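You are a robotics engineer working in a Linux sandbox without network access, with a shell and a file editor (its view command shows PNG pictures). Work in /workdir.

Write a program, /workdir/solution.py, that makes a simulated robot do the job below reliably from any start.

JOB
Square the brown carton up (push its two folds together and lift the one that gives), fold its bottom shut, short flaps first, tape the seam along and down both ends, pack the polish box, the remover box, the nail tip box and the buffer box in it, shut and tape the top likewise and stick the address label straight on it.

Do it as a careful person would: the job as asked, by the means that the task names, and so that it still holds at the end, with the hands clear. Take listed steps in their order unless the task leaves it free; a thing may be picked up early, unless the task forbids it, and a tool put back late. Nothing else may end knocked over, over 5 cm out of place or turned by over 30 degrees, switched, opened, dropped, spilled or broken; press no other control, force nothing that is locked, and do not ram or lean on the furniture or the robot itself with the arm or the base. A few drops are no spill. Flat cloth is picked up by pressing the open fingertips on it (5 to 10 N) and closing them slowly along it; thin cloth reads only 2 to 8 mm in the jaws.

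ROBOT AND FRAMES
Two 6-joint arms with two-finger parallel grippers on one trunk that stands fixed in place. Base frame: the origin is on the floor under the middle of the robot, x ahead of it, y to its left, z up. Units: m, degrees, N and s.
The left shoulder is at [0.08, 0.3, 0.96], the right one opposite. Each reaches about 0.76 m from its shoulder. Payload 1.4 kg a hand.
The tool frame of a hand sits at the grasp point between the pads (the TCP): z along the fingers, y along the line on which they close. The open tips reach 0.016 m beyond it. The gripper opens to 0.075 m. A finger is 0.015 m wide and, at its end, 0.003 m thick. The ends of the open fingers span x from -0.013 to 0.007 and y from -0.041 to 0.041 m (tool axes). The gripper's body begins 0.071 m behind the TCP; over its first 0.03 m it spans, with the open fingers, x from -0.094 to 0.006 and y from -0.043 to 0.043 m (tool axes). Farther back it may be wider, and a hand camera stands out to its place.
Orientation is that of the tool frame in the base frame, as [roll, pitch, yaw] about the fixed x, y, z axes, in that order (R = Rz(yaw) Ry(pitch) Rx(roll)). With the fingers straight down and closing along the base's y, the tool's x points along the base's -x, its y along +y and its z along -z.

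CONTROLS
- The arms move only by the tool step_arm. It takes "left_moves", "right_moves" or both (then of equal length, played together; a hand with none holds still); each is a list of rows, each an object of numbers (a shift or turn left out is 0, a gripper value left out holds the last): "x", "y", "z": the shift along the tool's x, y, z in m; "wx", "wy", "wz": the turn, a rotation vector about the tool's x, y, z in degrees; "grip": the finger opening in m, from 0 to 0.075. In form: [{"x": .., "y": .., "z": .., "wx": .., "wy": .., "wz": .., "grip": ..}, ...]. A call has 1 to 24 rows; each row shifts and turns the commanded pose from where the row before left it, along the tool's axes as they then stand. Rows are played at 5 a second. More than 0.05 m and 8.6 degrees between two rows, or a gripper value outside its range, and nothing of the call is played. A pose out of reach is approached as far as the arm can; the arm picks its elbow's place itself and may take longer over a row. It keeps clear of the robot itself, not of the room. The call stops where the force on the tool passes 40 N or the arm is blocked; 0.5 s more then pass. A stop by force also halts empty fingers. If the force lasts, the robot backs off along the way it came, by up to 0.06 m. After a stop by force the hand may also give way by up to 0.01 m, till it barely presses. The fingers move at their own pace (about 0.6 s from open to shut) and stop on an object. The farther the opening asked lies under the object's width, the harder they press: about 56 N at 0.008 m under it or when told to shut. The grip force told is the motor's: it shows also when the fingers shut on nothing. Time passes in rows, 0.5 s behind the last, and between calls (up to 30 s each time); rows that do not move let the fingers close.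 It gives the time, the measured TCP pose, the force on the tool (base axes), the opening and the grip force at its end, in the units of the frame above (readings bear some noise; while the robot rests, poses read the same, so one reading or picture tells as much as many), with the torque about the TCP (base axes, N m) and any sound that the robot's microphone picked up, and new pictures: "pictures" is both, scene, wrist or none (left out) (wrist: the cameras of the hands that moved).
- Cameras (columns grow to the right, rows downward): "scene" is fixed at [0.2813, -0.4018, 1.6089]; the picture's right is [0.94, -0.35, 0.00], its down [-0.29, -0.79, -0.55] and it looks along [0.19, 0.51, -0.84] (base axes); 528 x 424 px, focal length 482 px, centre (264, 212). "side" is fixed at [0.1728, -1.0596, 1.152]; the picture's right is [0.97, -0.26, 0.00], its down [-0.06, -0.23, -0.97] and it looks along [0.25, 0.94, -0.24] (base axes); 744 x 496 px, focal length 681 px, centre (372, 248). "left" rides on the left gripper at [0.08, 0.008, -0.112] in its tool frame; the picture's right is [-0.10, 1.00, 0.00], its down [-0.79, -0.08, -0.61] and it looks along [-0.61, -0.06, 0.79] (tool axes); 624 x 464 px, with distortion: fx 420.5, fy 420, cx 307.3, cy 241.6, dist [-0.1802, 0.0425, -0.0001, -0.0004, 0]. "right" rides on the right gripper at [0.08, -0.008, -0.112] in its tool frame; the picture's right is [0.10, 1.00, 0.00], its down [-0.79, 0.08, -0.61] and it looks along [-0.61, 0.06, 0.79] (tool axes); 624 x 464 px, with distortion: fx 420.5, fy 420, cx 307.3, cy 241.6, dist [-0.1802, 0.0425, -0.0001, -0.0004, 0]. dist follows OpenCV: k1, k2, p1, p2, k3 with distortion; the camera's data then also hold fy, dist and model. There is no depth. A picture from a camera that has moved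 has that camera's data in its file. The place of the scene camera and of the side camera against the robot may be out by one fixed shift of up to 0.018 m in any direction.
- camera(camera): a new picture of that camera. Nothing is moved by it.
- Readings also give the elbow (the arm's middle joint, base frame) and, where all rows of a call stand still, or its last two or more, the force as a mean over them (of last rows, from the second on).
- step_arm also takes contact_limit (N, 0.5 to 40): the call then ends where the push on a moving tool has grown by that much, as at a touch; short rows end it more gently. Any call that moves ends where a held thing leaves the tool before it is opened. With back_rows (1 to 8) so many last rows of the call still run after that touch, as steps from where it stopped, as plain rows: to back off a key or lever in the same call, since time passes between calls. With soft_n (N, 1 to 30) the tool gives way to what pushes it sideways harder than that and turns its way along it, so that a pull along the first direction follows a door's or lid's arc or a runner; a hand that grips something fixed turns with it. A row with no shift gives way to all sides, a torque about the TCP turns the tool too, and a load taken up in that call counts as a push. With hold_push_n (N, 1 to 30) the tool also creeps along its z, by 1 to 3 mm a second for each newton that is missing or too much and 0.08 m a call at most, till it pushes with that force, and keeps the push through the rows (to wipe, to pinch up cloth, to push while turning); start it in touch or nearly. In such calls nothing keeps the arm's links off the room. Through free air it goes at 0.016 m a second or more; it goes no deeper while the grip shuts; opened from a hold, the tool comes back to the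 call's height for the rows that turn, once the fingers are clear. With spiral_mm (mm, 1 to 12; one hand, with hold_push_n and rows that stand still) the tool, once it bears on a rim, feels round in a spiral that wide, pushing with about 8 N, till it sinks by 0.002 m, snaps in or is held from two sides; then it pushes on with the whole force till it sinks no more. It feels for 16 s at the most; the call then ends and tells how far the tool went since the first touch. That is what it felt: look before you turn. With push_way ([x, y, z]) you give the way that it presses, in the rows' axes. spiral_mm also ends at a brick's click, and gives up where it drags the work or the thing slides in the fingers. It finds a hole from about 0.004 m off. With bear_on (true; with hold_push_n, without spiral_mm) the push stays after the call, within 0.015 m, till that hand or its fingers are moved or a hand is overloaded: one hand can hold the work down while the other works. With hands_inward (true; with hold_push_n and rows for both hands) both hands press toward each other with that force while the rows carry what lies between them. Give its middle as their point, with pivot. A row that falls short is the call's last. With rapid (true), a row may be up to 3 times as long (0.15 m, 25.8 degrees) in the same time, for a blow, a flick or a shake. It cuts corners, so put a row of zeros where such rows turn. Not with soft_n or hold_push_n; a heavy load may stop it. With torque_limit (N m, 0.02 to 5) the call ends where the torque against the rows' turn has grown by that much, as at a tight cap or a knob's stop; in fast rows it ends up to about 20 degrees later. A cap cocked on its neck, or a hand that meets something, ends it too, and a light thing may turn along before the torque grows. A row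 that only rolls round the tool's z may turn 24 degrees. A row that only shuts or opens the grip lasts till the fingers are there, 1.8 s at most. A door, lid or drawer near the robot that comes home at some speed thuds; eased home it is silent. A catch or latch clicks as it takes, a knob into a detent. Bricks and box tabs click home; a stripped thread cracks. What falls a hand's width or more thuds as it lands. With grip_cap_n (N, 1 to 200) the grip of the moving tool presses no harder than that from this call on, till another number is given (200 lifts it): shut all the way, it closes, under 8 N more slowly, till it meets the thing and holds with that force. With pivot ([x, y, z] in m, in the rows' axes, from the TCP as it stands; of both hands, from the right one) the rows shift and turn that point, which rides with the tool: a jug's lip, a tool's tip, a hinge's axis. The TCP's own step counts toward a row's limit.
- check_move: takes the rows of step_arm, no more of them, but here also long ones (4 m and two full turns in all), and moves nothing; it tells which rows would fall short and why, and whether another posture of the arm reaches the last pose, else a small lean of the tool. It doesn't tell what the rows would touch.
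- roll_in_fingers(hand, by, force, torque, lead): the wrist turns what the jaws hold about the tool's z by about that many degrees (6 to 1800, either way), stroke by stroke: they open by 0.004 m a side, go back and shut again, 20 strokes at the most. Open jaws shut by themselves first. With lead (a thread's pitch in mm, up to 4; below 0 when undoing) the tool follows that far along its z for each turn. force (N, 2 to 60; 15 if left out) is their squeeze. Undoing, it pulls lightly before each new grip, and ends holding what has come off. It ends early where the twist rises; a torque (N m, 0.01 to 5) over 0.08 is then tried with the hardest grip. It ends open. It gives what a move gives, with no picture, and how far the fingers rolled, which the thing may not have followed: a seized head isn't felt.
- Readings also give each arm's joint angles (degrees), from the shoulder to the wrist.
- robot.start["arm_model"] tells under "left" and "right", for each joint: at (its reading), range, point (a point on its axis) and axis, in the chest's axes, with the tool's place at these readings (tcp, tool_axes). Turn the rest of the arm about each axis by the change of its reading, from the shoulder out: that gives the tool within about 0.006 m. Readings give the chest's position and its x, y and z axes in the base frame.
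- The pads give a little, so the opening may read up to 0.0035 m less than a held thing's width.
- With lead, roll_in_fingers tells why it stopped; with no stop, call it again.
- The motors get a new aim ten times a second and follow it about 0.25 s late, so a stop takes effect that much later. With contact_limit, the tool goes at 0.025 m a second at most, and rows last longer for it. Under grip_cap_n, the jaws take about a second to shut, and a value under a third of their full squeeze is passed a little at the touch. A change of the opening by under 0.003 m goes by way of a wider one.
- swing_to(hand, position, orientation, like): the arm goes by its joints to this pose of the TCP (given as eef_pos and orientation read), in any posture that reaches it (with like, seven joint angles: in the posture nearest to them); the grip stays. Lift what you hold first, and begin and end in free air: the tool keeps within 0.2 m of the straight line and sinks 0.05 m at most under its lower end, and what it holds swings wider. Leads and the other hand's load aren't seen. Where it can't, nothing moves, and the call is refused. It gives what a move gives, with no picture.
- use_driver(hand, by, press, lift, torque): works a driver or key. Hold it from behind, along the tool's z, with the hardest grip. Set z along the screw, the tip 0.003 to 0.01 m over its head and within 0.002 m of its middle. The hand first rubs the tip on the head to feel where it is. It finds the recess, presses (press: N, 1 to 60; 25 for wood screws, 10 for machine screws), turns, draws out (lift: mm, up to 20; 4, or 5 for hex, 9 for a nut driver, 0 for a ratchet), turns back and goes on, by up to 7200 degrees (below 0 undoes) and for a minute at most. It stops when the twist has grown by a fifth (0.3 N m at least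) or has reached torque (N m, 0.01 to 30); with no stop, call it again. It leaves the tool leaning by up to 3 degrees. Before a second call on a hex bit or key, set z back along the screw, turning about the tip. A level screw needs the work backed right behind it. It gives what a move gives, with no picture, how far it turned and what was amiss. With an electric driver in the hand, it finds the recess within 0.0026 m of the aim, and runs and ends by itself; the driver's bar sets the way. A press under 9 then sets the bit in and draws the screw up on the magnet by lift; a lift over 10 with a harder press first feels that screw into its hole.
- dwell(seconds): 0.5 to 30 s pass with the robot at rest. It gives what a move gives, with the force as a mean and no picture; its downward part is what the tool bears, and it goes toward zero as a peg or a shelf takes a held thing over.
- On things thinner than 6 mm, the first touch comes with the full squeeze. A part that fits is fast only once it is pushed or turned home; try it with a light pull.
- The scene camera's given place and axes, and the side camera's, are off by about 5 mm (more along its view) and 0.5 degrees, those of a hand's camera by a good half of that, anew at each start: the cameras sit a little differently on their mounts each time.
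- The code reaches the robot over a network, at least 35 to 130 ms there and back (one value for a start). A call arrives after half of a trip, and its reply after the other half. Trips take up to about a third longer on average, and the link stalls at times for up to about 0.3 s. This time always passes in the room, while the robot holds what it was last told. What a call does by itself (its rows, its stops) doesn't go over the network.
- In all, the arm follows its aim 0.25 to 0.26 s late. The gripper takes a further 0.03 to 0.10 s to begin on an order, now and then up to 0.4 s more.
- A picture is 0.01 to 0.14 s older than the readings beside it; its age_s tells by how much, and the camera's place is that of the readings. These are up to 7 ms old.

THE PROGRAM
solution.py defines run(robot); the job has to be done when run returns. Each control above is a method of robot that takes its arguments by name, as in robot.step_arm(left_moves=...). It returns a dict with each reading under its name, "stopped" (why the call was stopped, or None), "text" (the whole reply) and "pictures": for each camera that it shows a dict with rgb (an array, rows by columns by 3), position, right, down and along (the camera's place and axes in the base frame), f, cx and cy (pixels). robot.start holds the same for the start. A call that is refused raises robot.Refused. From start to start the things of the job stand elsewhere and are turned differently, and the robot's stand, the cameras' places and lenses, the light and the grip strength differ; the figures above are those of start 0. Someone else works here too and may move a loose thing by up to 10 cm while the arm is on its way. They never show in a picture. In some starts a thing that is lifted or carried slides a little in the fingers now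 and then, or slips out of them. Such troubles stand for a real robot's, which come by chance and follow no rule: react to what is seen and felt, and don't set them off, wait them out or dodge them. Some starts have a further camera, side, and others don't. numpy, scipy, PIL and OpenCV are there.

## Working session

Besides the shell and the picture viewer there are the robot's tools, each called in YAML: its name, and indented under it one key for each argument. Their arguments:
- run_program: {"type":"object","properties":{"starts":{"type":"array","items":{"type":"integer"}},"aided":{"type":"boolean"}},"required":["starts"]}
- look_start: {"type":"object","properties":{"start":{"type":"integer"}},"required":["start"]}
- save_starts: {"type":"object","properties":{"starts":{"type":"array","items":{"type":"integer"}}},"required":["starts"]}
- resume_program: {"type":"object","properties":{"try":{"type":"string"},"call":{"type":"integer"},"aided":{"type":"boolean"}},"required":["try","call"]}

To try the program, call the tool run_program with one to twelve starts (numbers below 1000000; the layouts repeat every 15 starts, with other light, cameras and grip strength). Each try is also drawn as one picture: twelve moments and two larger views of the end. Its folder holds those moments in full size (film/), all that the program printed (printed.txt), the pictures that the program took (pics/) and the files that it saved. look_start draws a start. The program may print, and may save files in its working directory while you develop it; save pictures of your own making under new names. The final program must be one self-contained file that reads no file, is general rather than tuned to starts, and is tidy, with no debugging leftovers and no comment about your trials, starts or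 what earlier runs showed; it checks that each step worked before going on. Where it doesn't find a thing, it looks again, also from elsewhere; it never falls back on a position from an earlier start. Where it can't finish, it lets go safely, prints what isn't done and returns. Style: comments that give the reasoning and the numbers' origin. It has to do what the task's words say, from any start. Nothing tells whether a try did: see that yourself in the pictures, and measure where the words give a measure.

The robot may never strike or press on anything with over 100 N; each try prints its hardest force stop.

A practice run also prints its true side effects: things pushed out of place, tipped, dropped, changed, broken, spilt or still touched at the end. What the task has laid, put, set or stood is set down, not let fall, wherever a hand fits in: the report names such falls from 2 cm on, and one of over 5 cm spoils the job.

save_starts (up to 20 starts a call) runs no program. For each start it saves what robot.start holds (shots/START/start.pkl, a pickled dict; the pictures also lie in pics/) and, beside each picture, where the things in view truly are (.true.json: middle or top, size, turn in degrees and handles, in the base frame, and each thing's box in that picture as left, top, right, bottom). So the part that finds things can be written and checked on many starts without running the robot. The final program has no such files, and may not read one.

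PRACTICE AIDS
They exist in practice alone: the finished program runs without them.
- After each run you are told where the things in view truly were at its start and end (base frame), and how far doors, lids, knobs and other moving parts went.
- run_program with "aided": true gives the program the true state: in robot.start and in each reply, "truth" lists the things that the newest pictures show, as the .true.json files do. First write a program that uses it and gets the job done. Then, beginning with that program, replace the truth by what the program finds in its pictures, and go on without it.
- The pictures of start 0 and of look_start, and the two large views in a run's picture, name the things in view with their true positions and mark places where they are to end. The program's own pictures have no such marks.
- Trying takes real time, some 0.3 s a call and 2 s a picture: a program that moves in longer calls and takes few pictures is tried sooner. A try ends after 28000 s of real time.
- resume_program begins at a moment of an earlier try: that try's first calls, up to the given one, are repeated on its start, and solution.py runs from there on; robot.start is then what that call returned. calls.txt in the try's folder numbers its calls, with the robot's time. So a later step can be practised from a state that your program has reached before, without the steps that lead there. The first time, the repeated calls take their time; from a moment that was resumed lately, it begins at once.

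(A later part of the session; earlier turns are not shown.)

```bash
cd /workdir; wc -l src/*.py; ls dev; ls runs | tail -30
```

```text
   256 src/a_geometry.py
   123 src/b_arms.py
   305 src/c_vision.py
   360 src/d_bench.py
   302 src/e_square.py
   146 src/f_close.py
   255 src/g_tape.py
   115 src/h_pack.py
   140 src/i_label.py
    44 src/z_run.py
  2046 total
all.py
all.sh
base.py
bot0.py
bot1.py
build.py
cal.py
cam.py
col.py
colours.py
crop.py
e1.py
e10.py
e11.py
e12.py
e13.py
e14.py
e15.py
e16.py
e17.py
e18.py
e2.py
e3.py
e4.py
e5.py
e6.py
e7.py
e8.py
e9.py
ed.py
fit0.py
gun.py
guns.json
hook.py
last.sh
lay.py
ld.py
lg.sh
mk.sh
mont.py
new.sh
off.py
st.py
tr.py
tri.sh
x1.py
x2.py
x3.py
x4.py
x5.py
x6.py
x7.py
x8.py
053_start0
054_start0
055_start0
056_start0
057_start0
058_start0
059_start0
060_start0
061_start0
062_start0
063_start0
064_start0
065_start1
065_start2
065_start3
065_start4
065_start5
065_start6
066_start2
067_start1
067_start10
067_start11
067_start12
067_start13
067_start14
067_start3
067_start5
067_start7
067_start8
067_start9
```

```bash
cd /workdir; cat src/a_geometry.py src/b_arms.py
```

```text
import math
import re

import cv2
import numpy as np
from scipy.optimize import least_squares, minimize
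from scipy.spatial.transform import Rotation

# ---------------------------------------------------------------------------------------------
# Geometry. Lengths are in m, angles in degrees, forces in N; a pose is a 4 x 4 matrix.
# ---------------------------------------------------------------------------------------------

X, Y, UP = np.eye(3)
TABLE = 0.74  # height of the table top


def vec(*values):
    return np.array(values, float)


def unit(v):
    return np.asarray(v, float) / np.linalg.norm(v)


def sin(angle):
    return math.sin(math.radians(angle))


def cos(angle):
    return math.cos(math.radians(angle))


def atan(y, x):
    return math.degrees(math.atan2(y, x))


def wrap(angle, period=360.0):
    return (angle + period / 2) % period - period / 2


def turn(axis, angle):
    """Rotation matrix about a unit axis."""
    x, y, z = axis
    cross = np.array([[0, -z, y], [z, 0, -x], [-y, x, 0]])
    return np.eye(3) + sin(angle) * cross + (1 - cos(angle)) * cross @ cross


def pose(place=(0, 0, 0), axes=None):
    T = np.eye(4)
    T[:3, 3] = place
    if axes is not None:
        T[:3, :3] = axes
    return T


def level(x, y, yaw, z=TABLE):
    """Pose of something that stands level at height z."""
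    return pose((x, y, z), turn(UP, yaw))


def yaw_of(T):
    return atan(T[1, 0], T[0, 0])


def inv(T):
    return pose(-T[:3, :3].T @ T[:3, 3], T[:3, :3].T)


def apply(T, points):
    return np.asarray(points, float) @ T[:3, :3].T + T[:3, 3]


def shifted(T, shift):
    return pose(T[:3, 3] + shift, T[:3, :3])


def twist(A, B):
    """Rotation vector that takes pose A to pose B, in A's axes."""
    return Rotation.from_matrix(A[:3, :3].T @ B[:3, :3]).as_rotvec(degrees=True)


def spin(rotation_vector):
    return Rotation.from_rotvec(rotation_vector, degrees=True).as_matrix()


def distance(A, B):
    return float(np.linalg.norm(A[:3, 3] - B[:3, 3]))


def blend(A, B, share):
    return pose(A[:3, 3] + share * (B[:3, 3] - A[:3, 3]), A[:3, :3] @ spin(share * twist(A, B)))


def cuboid(x0, x1, y0, y1, z0, z1):
    """The eight corners of a block; corners 4, 2 and 1 lie along its edges from corner 0."""
    return np.array([(x, y, z) for x in (x0, x1) for y in (y0, y1) for z in (z0, z1)], float)


def drum(x, y, radius, z0, z1):
    """Points round both rims of an upright cylinder."""
    return np.array([(x + radius * cos(a), y + radius * sin(a), z)
                     for a in range(0, 360, 20) for z in (z0, z1)])


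def balls_of(points, radius=0.0):
    return np.column_stack([points, np.full(len(points), radius)])


class Blocks:
    """A set of cuboids that balls (x, y, z, radius) can be measured against all at once."""

    def __init__(self, cuboids):
        corners = np.array(cuboids)
        edges = corners[:, (4, 2, 1)] - corners[:, :1]
        self.middle = corners.mean(axis=1, keepdims=True)
        self.half = np.linalg.norm(edges, axis=2)[:, None] / 2
        self.axes = edges.transpose(0, 2, 1) / (2 * self.half)

    def gap(self, balls):
        out = np.abs((balls[:, :3] - self.middle) @ self.axes) - self.half
        return float((np.linalg.norm(np.maximum(out, 0), axis=2)
                      + np.minimum(out.max(axis=2), 0) - balls[:, 3]).min())


def apart(A, B):
    """Least gap between two sets of balls."""
    a, b = A[:, :3], B[:, :3]
    squared = (a * a).sum(axis=1)[:, None] + (b * b).sum(axis=1) - 2 * a @ b.T
    return float((np.sqrt(np.abs(squared)) - A[:, 3:] - B[:, 3]).min())


def search(cost, *ranges):
    """The cheapest parameters within ranges of (preferred, low, high).

    Straying from the preferred values costs a little. It goes downhill from them and from the best of some trials.
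    """
    wish, low, high = np.array(ranges, float).T
    span = np.maximum(high - low, 1e-9)
    if cost(*wish) < 0.01:
        return wish

    def price(x):
        return cost(*np.clip(wish + x * span, low, high)) + 0.5 * x @ x

    trials = (np.random.default_rng(0).uniform(low, high, (25 * len(wish), len(wish))) - wish) / span
    simplex = 0.2 * np.eye(len(wish) + 1, len(wish), -1)
    best = min((minimize(price, x, method="Nelder-Mead", options={
        "initial_simplex": x - np.copysign(simplex, x), "maxfev": 45 * len(wish), "xatol": 0.02, "fatol": 0.01})
        for x in (0 * wish, min(trials, key=price))), key=lambda found: found.fun)
    return np.clip(wish + best.x * span, low, high)


# ---------------------------------------------------------------------------------------------
# The arms. Link lengths and joint ranges are those of robot.start["arm_model"].
# ---------------------------------------------------------------------------------------------

SIDE = {"left": 1.0, "right": -1.0}
SHOULDER = {hand: vec(0.06, 0.3 * s, 0.96) for hand, s in SIDE.items()}  # on the first joint's axis
UPPER_ARM, FOREARM, WRIST_LINK, FOREARM_KINK = 0.264, 0.2523, 0.074, 13.75
FULL_STRETCH = 0.5111  # shoulder to wrist with the elbow at 30 degrees
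WRIST = vec(-0.044, 0.0, -0.1662)  # where the last two axes meet, in the tool frame
TIP = vec(0.0, 0.0, 0.016)  # the middle of the fingers' ends
APEX = vec(0.007, 0.0, 0.016)  # their corner on the camera's side
# The joints are kept just short of their stops, and the elbow 5 mm short of straight, where it would snap over.
LOWEST, HIGHEST = vec(-146, -86, 30, -86.5, 3.5, -116), vec(171, 116, 173, 86.5, 176.5, 116)
STIFFNESS = vec(330, 330, 330, 14.3, 14.3, 11.5)  # N m per radian that a joint lags its aim
PARKED = vec(-10, -10, 85, 70, 90, 0)  # joints that put the hand high up beside the work

# Cross-sections of a finger from tip to carriage: tool z, tool x of its sloping edge, thickness.
# Its other edge is straight, at tool x = 0.007.
FINGER = ((0.016, -0.008, 0.003), (-0.018, -0.036, 0.007), (-0.04, -0.057, 0.015),
          (-0.065, -0.094, 0.021), (-0.082, -0.094, 0.021))
FINGER_POINTS = np.array([(x, y, z) for z, edge, thick in FINGER
                          for x in (0.007, edge / 2, edge) for y in (0, thick)])
GRIPPER_BODY = cuboid(-0.094, 0.006, -0.043, 0.043, -0.101, -0.068)
# Balls round the gripper's motor, the camera's stalk and the camera.
HAND_BALLS = np.array([(-0.044, 0, -0.115, 0.034), (-0.044, 0, -0.14, 0.033), (-0.044, 0, -0.166, 0.035),
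                       (0.01, 0, -0.13, 0.007), (0.035, 0, -0.129, 0.007), (0.06, 0, -0.127, 0.007),
                       (0.093, 0, -0.125, 0.018)])
# The robot's own platform and the pole behind it.
STAND = [cuboid(-0.2, 0.167, -0.48, 0.48, 0.81, 0.872), cuboid(-0.1, 0.0, -0.05, 0.05, 0.8, 2.0)]


def hand_axes(heading, dip, roll=0.0):
    """Tool axes with the fingers along a heading, dip below level; unrolled, the camera is below."""
    return turn(UP, heading) @ turn(Y, 90 + dip) @ turn(UP, roll)


def tip_pose(place, axes, point=TIP):
    """Tool pose that puts a point of the tool, by default the fingertips, at a place."""
    return pose(np.asarray(place, float) - axes @ point, axes)


def joints_for(hand, T):
    """Joint angles for a tool pose. Beyond reach the elbow angle goes on falling, 1 degree a mm."""
    s = SIDE[hand]
    wrist = apply(T, WRIST) - SHOULDER[hand]
    azimuth = atan(wrist[1], wrist[0])
    x, _, z = T[:3, :3].T @ turn(UP, azimuth)  # the tool's axes in the arm's upright plane
    dip, side = atan(-z[2], z[0]), atan(z[1], math.hypot(z[0], z[2]))
    out = math.hypot(wrist[0], wrist[1]) - 0.02 - WRIST_LINK * cos(dip)
    up = wrist[2] + WRIST_LINK * sin(dip)
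    stretch = math.hypot(out, up)
    reached = min(max(stretch, 0.03), FULL_STRETCH)
    bend = math.degrees(math.acos((reached ** 2 - UPPER_ARM ** 2 - FOREARM ** 2) / (2 * UPPER_ARM * FOREARM)))
    shoulder = atan(out, up) - atan(FOREARM * sin(bend), UPPER_ARM + FOREARM * cos(bend))
    elbow = bend + FOREARM_KINK
    roll = atan(x[1] / max(cos(side), 1e-6), -sin(dip) * x[0] - cos(dip) * x[2])
    return vec(-s * azimuth, shoulder, elbow - 1000 * max(0.0, stretch - reached),
               wrap(dip + 90 - shoulder - elbow), 90 + s * side, -s * roll)


def chain(hand, q):
    """The tool pose for joint angles, with a point on each joint's axis and its direction."""
    s = SIDE[hand]
    T, points, axes = pose(SHOULDER[hand]), [], []
    for shift, axis, angle in (((0, 0, 0), -s * UP, q[0]), ((0.02, 0, 0), Y, q[1]),
                               ((0, 0, UPPER_ARM), Y, q[2] - FOREARM_KINK),
                               ((0, 0, FOREARM), Y, q[3] + FOREARM_KINK),
                               ((0, 0, WRIST_LINK), -s * X, q[4] - 90), ((0, 0, 0), -s * UP, q[5])):
        T = T @ pose(shift, turn(axis, angle))
        points.append(T[:3, 3])
        axes.append(T[:3, :3] @ axis)
    return T @ pose(-WRIST), np.array(points), np.array(axes)


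def posture(hand, T):
    """The joint angles within range that come nearest to a pose: to its place first, then to its axes."""
    for _ in range(4):
        q = np.clip(joints_for(hand, T), LOWEST, HIGHEST)
        if np.all((LOWEST < q) & (q < HIGHEST)):
            break
        T = pose(T[:3, 3], chain(hand, q)[0][:3, :3])
    return q


def give(hand, q, force, point):
    """Degrees by which each soft joint lags its aim while a point of the tool exerts a force."""
    T, points, axes = chain(hand, q)
    return np.degrees((axes * np.cross(apply(T, point) - points, force)).sum(axis=1) / STIFFNESS)


def hand_parts(T, opening):
    """The two fingers and the gripper's body, each as points whose hull it is."""
    fingers = [(FINGER_POINTS + Y * opening / 2) * (1, s, 1) for s in (1, -1)]
    return [apply(T, part) for part in fingers + [GRIPPER_BODY]]


def arm_balls(hand, q):
    """Balls round all that lies behind the gripper's body, up to the shoulder."""
    T, p, axes = chain(hand, q)
    wrist_motor = p[4] - 0.06 * np.cross(axes[3], (p[4] - p[3]) / WRIST_LINK)
    kink = p[3] + turn(axes[2], FOREARM_KINK) @ (p[2] - p[3])
    links = [a + share * (b - a) for a, b in ((p[1], p[2]), (kink, p[3])) for share in (0.2, 0.4, 0.6, 0.8)]
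    return np.vstack([np.column_stack([apply(T, HAND_BALLS[:, :3]), HAND_BALLS[:, 3]]),
                      balls_of([wrist_motor, p[3]], 0.041), balls_of(links, 0.036), balls_of([p[2]], 0.05)])


def pushing(hand, T, force, point=TIP):
    """The aim beyond T with which the soft arm, held up at T, exerts a force there."""
    q = posture(hand, T)
    return chain(hand, q + give(hand, q, force, point))[0] if np.any(force) else T


class Trouble(Exception):
    """A step did not work."""


class Arms:
    """Moves the hands. A stance is a dict of true tool poses by hand; a hand left out holds still."""

    def __init__(self, robot):
        self.robot, self.reply = robot, robot.start
        self.offset = {hand: np.zeros(6) for hand in SIDE}  # true less read joint angles
        self.aim = {hand: self.read(hand) for hand in SIDE}  # rows count from the last aim
        self.rips = 0  # how often tape was heard coming off its roll
        self.load = {}  # by hand: points round what it holds, their weight and where that acts

    def read(self, hand):
        axes = Rotation.from_euler("xyz", self.reply[hand + "_orientation"], degrees=True)
        return pose(self.reply[hand + "_eef_pos"], axes.as_matrix())

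    def joints(self, hand):
        return joints_for(hand, self.read(hand)) + self.offset[hand]

    def at(self, hand):
        return chain(hand, self.joints(hand))[0]

    def tip(self, hand, frame):
        return apply(inv(frame) @ self.at(hand), TIP)

    def opening(self, hand):
        return self.reply[hand + "_gripper_width"]

    def order(self, hand, T):
        """The aim, as the robot reads poses, that brings the tool truly to T or as near as it can.

        An aim beyond reach would be cut short unseen, and later rows would count from elsewhere.
        """
        q = posture(hand, T)
        if hand in self.load:
            _, weight, middle = self.load[hand]
            q = q + give(hand, q, weight * UP, middle)
        return chain(hand, posture(hand, chain(hand, q - self.offset[hand])[0]))[0]

    def move(self, *stances, speed=0.06, rest=0, grip=None):
        """Go straight from stance to stance, set the openings in grip and rest for some rows."""
        last = {hand: self.aim[hand] for stance in (*stances, grip or {}) for hand in stance}
        aims = []
        for stance in stances:
            goal = {**last, **{hand: self.order(hand, T) for hand, T in stance.items()}}
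            aims += self.between(last, goal, speed)
            last = goal
        aims += [last] * rest
        while aims:
            aims = self.between({hand: self.aim[hand] for hand in last}, aims[0], 0.25) + aims[1:]
            aims = aims[self.play(aims[:24], grip or {}):]

    def settle(self, stance):
        """A free hand that rests far off its aim has lost count of that aim: count anew from where it is."""
        for hand, T in stance.items():
            aim = self.order(hand, self.at(hand))
            if distance(aim, self.aim[hand]) > (0.02 if hand in self.load else 0.006):
                self.aim[hand] = aim
                self.move({hand: T}, rest=1)

    @staticmethod
    def between(start, goal, speed):
        """One aim a row, at five rows a second and within a row's limits."""
        shift, angle = min(speed / 5, 0.049), min(2 + 30 * speed, 8.5)
        count = max(math.ceil(max(distance(start[hand], T) / shift,
                                  np.linalg.norm(twist(start[hand], T)) / angle, 1) - 1e-6)
                    for hand, T in goal.items())
        return [{hand: blend(start[hand], T, i / count) for hand, T in goal.items()}
                for i in range(1, count + 1)]

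    def play(self, aims, grip):
        """Play one call's worth of aims; gives how many of them are done with."""
        moves = {}
        for hand in aims[0]:
            rows = []
            for aim in aims:
                step = [*(inv(self.aim[hand]) @ aim[hand])[:3, 3], *twist(self.aim[hand], aim[hand])]
                rows.append({key: round(float(value), 6)
                             for key, value in zip(("x", "y", "z", "wx", "wy", "wz"), step)})
                self.aim[hand] = aim[hand]
            if hand in grip:
                rows[0]["grip"] = float(grip[hand])
            moves[hand + "_moves"] = rows
        self.reply = self.robot.step_arm(**moves)
        self.rips += len(re.findall(r"\brip\b", self.reply["text"]))
        why = self.reply["stopped"]
        for hand in aims[0]:
            if why:  # a stop resets the aim
                self.aim[hand] = self.read(hand)
            elif hand + " hand out of reach" in self.reply["text"]:  # the aim stayed behind
                self.aim[hand] = self.order(hand, self.at(hand))
            if self.reply[hand + "_joint angles"][3] < FOREARM_KINK:
                self.unlock_elbow(hand)
        if not why:
            return len(aims)
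        row = re.search(r"row (\d+)", why)
        if "held thing left" in why and row:
            return int(row.group(1))  # a flap that slides off a finger; real loads are checked later
        raise Trouble(why)

    def unlock_elbow(self, hand):
        """An elbow that has passed through straight does not come back by rows."""
        q = posture(hand, self.read(hand))
        T = chain(hand, q)[0]
        self.reply = self.robot.swing_to(
            hand=hand, position=T[:3, 3].tolist(), like=np.insert(q, 2, 0).tolist(),
            orientation=Rotation.from_matrix(T[:3, :3]).as_euler("xyz", degrees=True).tolist())
        self.aim[hand] = T

    def shut(self, *hands, force=200):
        """Shut the fingers with at most that force; gives the opening that the first hand comes to."""
        self.reply = self.robot.step_arm(grip_cap_n=force, **{hand + "_moves": [{"grip": 0.0}] * 4 for hand in hands})
        return self.opening(hands[0])
```

```bash
cd /workdir; cat src/e_square.py
```

```text
# ---------------------------------------------------------------------------------------------
# The job.
# ---------------------------------------------------------------------------------------------

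# The tape's line from left to right: the left wall, the two halves of the seam and the right wall.
# Each stretch is rolled toward the carton's edge, where it does no harm if the roller slips over.
STRETCHES = ((END + 0.05, END + 0.005), (-0.005, END - 0.002), (-0.003, 0.003 - END), (-END - 0.054, -END - 0.007))
# The gun's (preferred, least, most) tilt at their ends: beyond these it touches the carton or the left hand.
TILTS = (((8, -10, 14), (14, -10, 20)), ((30, 10, 55), (35, 10, 55)),
         ((45, 38, 60), (45, 38, 60)), ((56, 48, 70), (56, 48, 70)))
LONG_FLAP = {"left": FAR, "right": NEAR}  # which hand folds which


def lying(wall, angle):
    """The lying carton whose lowest wall has its middle at that pose."""
    return Carton(*apply(wall, (0, -WIDTH / 2 * cos(angle), 0))[:2], yaw_of(wall), angle, lying=True)


def on_folds(wall, angle, how, force=0.0, out=0.0, up=(0.0, 0.0)):
    """Shut fingers with one corner of their tips on the lying carton's folds, between its two layers.

    how is their place along the folds, then both hands' outward leans, then their dips.
    """
    along, leans, dips = how[0], how[1:3], how[3:]
    places = (vec(along, LENGTH / 2 + CARD * sin(angle) + out, CARD),
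              vec(along, -LENGTH / 2 - WIDTH * cos(angle) - out, CARD + WIDTH * sin(angle)))
    ways = (vec(0, -max(cos(angle), 0.4), 0), vec(0, max(cos(angle), 0.4), -sin(angle)))
    stance = {}
    for i, (hand, s) in enumerate(SIDE.items()):
        axes = leaning(s * leans[i], dips[i]) @ turn(UP, -8 * s)
        T = wall @ tip_pose(places[i] + up[i] * UP, axes, APEX - 0.002 * s * Y)
        stance[hand] = pushing(hand, T, force * wall[:3, :3] @ ways[i])
    return stance


def by_short_flaps(carton, dip, up=0.0):
    """Both hands with a short flap between their fingers."""
    return {hand: carton.flap(side) @ tip_pose((CARD / 2, 0, 0.045 + up), hand_axes(-90 * SIDE[hand], dip))
            for hand, side in zip(SIDE, (LEFT, RIGHT))}


def by_long_flap(carton, hand, angle, dip, back=0.0):
    """A hand with the end of its long flap between the fingers, which lie in the flap's plane."""
    T = carton.flap(LONG_FLAP[hand], angle) @ tip_pose((CARD / 2, 0.081, 0.039), hand_axes(-90, dip))
    return {hand: T @ pose(-back * UP)}


def rolling(carton, hold, along, tilt, force=0.0, off=0.0, aside=0.0, ahead=0.0):
    """The right hand with the gun's roller on the tape's line, its handle tilted to the right.

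    along counts from the middle of the seam to the left, and on down the end walls.
    """
    rim, s = carton.rim, math.copysign(1, along)
    outward = turn(X, -s * 90 * ramp(abs(along), END - 0.001, END + 0.001)) @ UP
    place = vec(aside, s * min(abs(along), END), CARD - max(0.0, abs(along) - END)) + ahead * np.cross(outward, X)
    axes = np.column_stack([(0, sin(tilt), -cos(tilt)), (0, cos(tilt), sin(tilt)), X])
    T = rim @ tip_pose(place + (ROLLER_RADIUS + off) * outward, axes, ROLLER) @ hold
    return {"right": pushing("right", T, -force * rim[:3, :3] @ outward, apply(inv(hold), ROLLER))}


def gun_hold(angle):
    """The hand's pose in the gun's frame, with the fingers at an angle to its handle."""
    return pose((-0.005, 0, -0.003), hand_axes(0, angle))


def label_hold(heading, dip, roll):
    """The hand's pose in the label's frame, with one finger above its free end and one below."""
    return tip_pose((-0.029 - 0.007 * abs(sin(heading)), -0.012 * sin(heading), 0), hand_axes(heading, dip, roll))


def box_hold(name, behind, dip):
    """A hand's pose in a box's frame, with the fingertips 0.015 down its sides."""
    return tip_pose((-behind, 0, BOXES[name][1][2] / 2 - 0.015), hand_axes(0, dip))


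def way_in(carton, name):
    """A box's poses from over the flaps down to its place.

    The gripper only fits into the carton crosswise, off the ends, and so near the near wall that its
    camera stays outside. So the boxes make two stacks, the two tall ones below.
    """
    heights, index = [size[2] for _, size in BOXES.values()], list(BOXES).index(name)
    z = 2 * CARD + 0.001 + heights[index] / 2 + (heights[3 - index] if index > 1 else 0)
    y = 0.037 if index in (0, 3) else -0.037
    over = CARD + HEIGHT + FLAP + heights[index] / 2
    return [carton.spot @ pose(place, turn(Y, tilt)) for place, tilt in (
        ((0, y, over + 0.022), -12), ((0, y, over - 0.01), -6), ((-0.014, y, over - 0.045), 0), ((-0.014, y, z), 0))]


class Job(Bench):

    def approach(self, plan, grip):
        """Travel to the stance that plan() gives first; plan anew if the carton was moved meanwhile."""
        for _ in range(4):
            stance, *chosen = plan()
            self.travel(stance, grip)
            before = self.carton
            match = self.fit_carton(self.eyes.views("scene", *stance))
            close, self.carton = self.carton, before  # it was seen better from farther off
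            if match > 0.7 and distance(before.spot, close.spot) < 0.007:
                return chosen
            self.see_carton()
            if distance(before.spot, self.carton.spot) < 0.004:
                self.travel(stance)
                return chosen
        raise Trouble("the carton does not keep still")

    # ----- squaring up

    def square_up(self):
        """Push the folds together while the right one, which gives, is lifted; then set the creases."""
        arms = self.arms
        for higher in (0, 0.001, -0.001, 0.002, 0, 0.003, -0.002):
            try:
                self.make_room()
                self.open_folds(higher)
            except Trouble:
                arms.move({hand: shifted(arms.at(hand), 0.005 * s * Y + 0.05 * UP) for hand, s in SIDE.items()})
            self.see_carton(corner=30)
            if self.carton.corner > 55:
                return
        raise Trouble("the carton does not stay open")

    def lowest_wall(self):
        corner = self.carton.corner if self.carton.corner > 5 else 2.0  # flat, its layers gape by 2 degrees
        return self.carton.spot @ pose((0, WIDTH / 2 * cos(corner), 0)), corner

    def plan_opening(self, freedom):
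        """Where within so many m to open the carton, how far to slide it as it rises, how to hold it, the cost."""
        (start, _), blocks = self.lowest_wall(), self.blocks()
        crowded = self.crowding(lying(start, 2), 0.11)

        def cost(x, y, yaw, later, *how):
            wall = start @ level(x, y, yaw, 0)
            end = wall @ pose(later * Y)
            stances = [on_folds(wall, 2, how, out=0.008), on_folds(end, 95, how)]
            return (self.strain(stances, blocks) + lack(min(apply(T, APEX)[0] for T in stances[0].values()) - self.edge, 0.03)
                    + max(0.0, self.crowding(lying(wall, 2), 0.11) - crowded) + self.crowding(lying(end, 135), 0.11))

        best = search(cost, *[(0, -k * freedom, k * freedom) for k in (1, 0.5, 200)], (0, -0.09, 0),
                      (0, -0.03, 0.03), (14, 11, 15), (14, 11, 15), (84, 58, 88), (84, 58, 88))
        return start @ level(*best[:3], 0), best[3], best[4:], cost(*best)

    def make_room(self):
        """Where things are in the way of opening it, slide the flat carton aside between upright fingers."""
        goal, _, _, cost = self.plan_opening(0.1)
        if self.carton.corner > 5 or self.plan_opening(0.0)[-1] < cost + 0.5:
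            return

        def plan():
            start, blocks = self.lowest_wall()[0], self.blocks("gun board", "green board")
            how = search(lambda *how: self.strain([on_folds(wall, 2, how, out=0.007) for wall in (start, goal)], blocks),
                         (0, -0.035, 0.035), (0, -14, 5), (0, -14, 5), (84, 55, 88), (84, 55, 88))
            return on_folds(start, 2, how, out=0.008, up=(0.12, 0.12)), start, how

        start, how = self.approach(plan, both(0.0))
        low = (-0.002, -0.005)
        self.arms.move(on_folds(start, 2, how, out=0.008, up=(0.015, 0.01)), speed=0.1)
        self.arms.move(on_folds(start, 2, how, out=0.008, up=low), on_folds(start, 2, how, 4, up=low),
                       on_folds(goal, 2, how, 4, up=low), on_folds(goal, 2, how, out=0.006),
                       on_folds(goal, 2, how, out=0.006, up=(0.03, 0.03)), speed=0.04)
        self.carton = lying(goal, 2)
        self.see_carton()

    def open_folds(self, higher):
        """The flat walls have a lever of only 3 mm, and only if both pushes act between the two layers.

        So the fingers' heights are measured from where they feel the table.
        """
        arms = self.arms

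        def plan():
            wall, later, how, _ = self.plan_opening(0.0)
            return on_folds(wall, self.lowest_wall()[1], how, out=0.008, up=(0.12, 0.12)), wall, later, how

        wall, later, how = self.approach(plan, both(0.0))
        corner, up = self.lowest_wall()[1], vec(0, 0)
        arms.move(on_folds(wall, corner, how, out=0.008, up=(0.015, 0.01)), speed=0.1)
        if corner == 2:
            on_table = 0.0007 - vec(CARD, CARD + WIDTH * sin(2))
            arms.move(on_folds(wall, 2, how, out=0.008, up=on_table - 0.005), speed=0.03, rest=1)
            expected = on_folds(wall, 2, how, out=0.008, up=on_table)
            felt = [(apply(arms.at(hand), APEX) - apply(expected[hand], APEX))[2] for hand in SIDE]
            up = np.clip(felt - (BOARD - TABLE) * (np.array(felt) > 0.003), -0.004, 0.003) + (0, higher)  # or a board

        def too_wide(angle):
            """By how much the fingers are farther apart than the folds would be at that angle."""
            return (np.linalg.norm(apply(arms.at("left"), APEX) - apply(arms.at("right"), APEX))
                    - math.sqrt(LENGTH ** 2 + WIDTH ** 2 + 2 * LENGTH * WIDTH * cos(max(angle, corner))))

        def rise(*angles):
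            """The creases resist with up to 0.4 N m: the force needed falls as the lever grows."""
            arms.move(*[on_folds(wall @ pose(later * Y * ramp(a, 20, 90)), a, how, np.clip(5.2 / sin(a), 6.5, 26), up=up)
                        for a in np.maximum(angles, corner)], rest=2)
            return too_wide(angles[-1])

        arms.move(*[on_folds(wall, corner, how, out=out, up=up) for out in (0.008, -0.004)],
                  on_folds(wall, corner, how, 7, up=up), speed=0.03, rest=1)
        if too_wide(2) < -0.02 or rise(2, 3, 4, 5, 6, 7, 8) < -0.05:
            raise Trouble("a finger slid over its fold")
        if abs(rise(9, 10, 11, 12, 13.5, 15, 17, 20, 23, 26, 30, 35, 40)) > 0.012:
            arms.move(on_folds(wall, 6, how, 3, up=up))
            raise Trouble("the fold did not give")
        rise(50, 60, 70, 80, 90, 97)

        # The creases spring back by some 50 degrees, so they are bent on to their stop at 135.
        # The right finger bears down meanwhile, for the table to hold the carton by friction.
        wall = wall @ pose(later * Y)

        def over(angle, down, lift=0.0):
            T = on_folds(wall, angle, how, up=up + lift)["right"]
            return {"right": pushing("right", T, wall[:3, :3] @ (0, down / 4, -down))}

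        arms.move(over(100, 8), {"left": on_folds(wall, 90, how, out=0.015, up=(0.05, 0))["left"]})
        self.carton = lying(wall, 97)
        self.park("left")
        arms.move(*[over(a, 7) for a in range(107, 136, 7)], over(136, 10), rest=12)
        arms.move(*[over(a, 1) for a in range(135, 89, -9)], over(90, 0, 0.05))
        self.carton = lying(wall, 84)

    # ----- turning over

    def turn_over(self, axle, **unsure):
        """Turn the carton a quarter turn away from the robot, and see that it did turn."""
        for askew in (0.006, 0.003, 0.009, 0.005, 0.001):
            old = self.carton
            try:
                # An open tube is squeezed gently, or it shears, and a little askew, against its creases' spring.
                self.tip_over(axle, *((4.5, askew) if max(*old.upper, *old.lower) < 60 else (8, 0.0)))
            except Trouble:
                self.back_off()
            here = old.at(self.carton.spot)
            self.carton = here.tipped()
            self.see_carton(or_else=[here], **unsure)
            if self.carton.lying != old.lying:
                return
        raise Trouble("the carton does not turn over")

    def tip_over(self, axle, squeeze, askew):
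        """The fingertips squeeze the end walls at axle, (ahead, up) from the carton's middle, and lift it.

        Its weight swings it round while the hands turn the same way, and it is set down on its next side.
        """
        arms, blocks, old, new = self.arms, self.blocks(), self.carton, self.carton.tipped()
        ahead, up = axle
        high = old.frame[2, 3] - TABLE + up
        low = new.frame[2, 3] - TABLE - ahead
        corners = apply(inv(old.spot), np.vstack(old.parts())) - (ahead, 0, high)
        swing = math.hypot(corners[:, 0].max(), high) + 0.012

        def ends(spot, x, z, dip, lean, force=0.0, out=0.0, turned=0.0):
            stance = {}
            for hand, s in SIDE.items():
                place = vec(x, s * (END + 0.001 + out), z) - s * askew * turn(Y, turned) @ UP
                # Rolled so that only a corner touches, which the carton can swing on.
                T = spot @ tip_pose(place, turn(Y, dip - 90) @ leaning(s * lean, 90) @ turn(UP, -15 * s), APEX)
                stance[hand] = pushing(hand, T, -s * force * spot[:3, 1])
            return stance

        def plan():
            start = self.carton.spot
            how = search(lambda *how: self.strain([ends(start, ahead, high, *how, out=out) for out in (0, 0.02)], blocks,
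                                                  Blocks(self.carton.parts())), (55, 40, 95), (40, 30, 55))
            return ends(start, ahead, high + 0.03, *how, out=0.035), start, *how

        def cost(x, y, yaw, level_dip, steep, lean):
            spot = level(x, y, yaw)
            return self.crowding(new.at(spot), 0.05 * new.lying) + self.strain(
                [ends(spot, up, swing, level_dip, lean), ends(spot, up, swing, steep, lean),
                 ends(spot, up, low, steep, lean, out=0.025)], blocks)

        x, y, yaw = self.work_spot()
        *place, level_dip, steep, lean = search(
            cost, (x + 0.04 * new.lying, x - 0.03, x + 0.1), (y, y - 0.1, y + 0.05), (yaw, yaw - 20, yaw + 20),
            (50, 30, 60), (82, 60, 90), (40, 33, 55))
        spot = level(*place)
        start, *first = self.approach(plan, both(0.0))
        arms.move(ends(start, ahead, high, *first, out=0.015), ends(start, ahead, high, *first),
                  ends(start, ahead, high, *first, squeeze), speed=0.045, rest=3)
        arms.move(ends(start, ahead, high + 0.03, *first, squeeze), rest=1)
        if np.linalg.norm(arms.tip("left", start) - arms.tip("right", start)) < LENGTH - 0.004:
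            raise Trouble("the carton is not between the fingers")
        self.carton = new.at(spot)
        arms.move(ends(spot, up, swing, level_dip, lean, squeeze, turned=60),
                  ends(spot, up, swing, steep, lean, squeeze, turned=90), rest=3)
        arms.move(ends(spot, up, low, steep, lean, squeeze, turned=90), speed=0.045, rest=1)
        arms.move(ends(spot, up, low, steep, lean, turned=90), ends(spot, up, low, steep, lean, out=0.025), speed=0.04)

    def work_spot(self):
        """Where both hands reach the carton best: near the robot's middle, facing between the arms."""
        x, y = search(lambda x, y: self.crowding(Carton(x, y + 0.03, -10, 90)),
                      (max(self.edge + 0.14, 0.36), self.edge + 0.13, self.edge + 0.26), (0.0, -0.3, 0.0))
        return x, y, sum(atan(y - shoulder[1], x - shoulder[0]) for shoulder in SHOULDER.values()) / 2

    def stand_bottom_up(self):
        self.turn_over((-0.031, 0.001), corner=15, flaps=5)

    def stand_upright(self):
        self.turn_over((-0.055, -0.01), flaps=5)
        self.turn_over((-0.034, -0.003), flaps=8)
```

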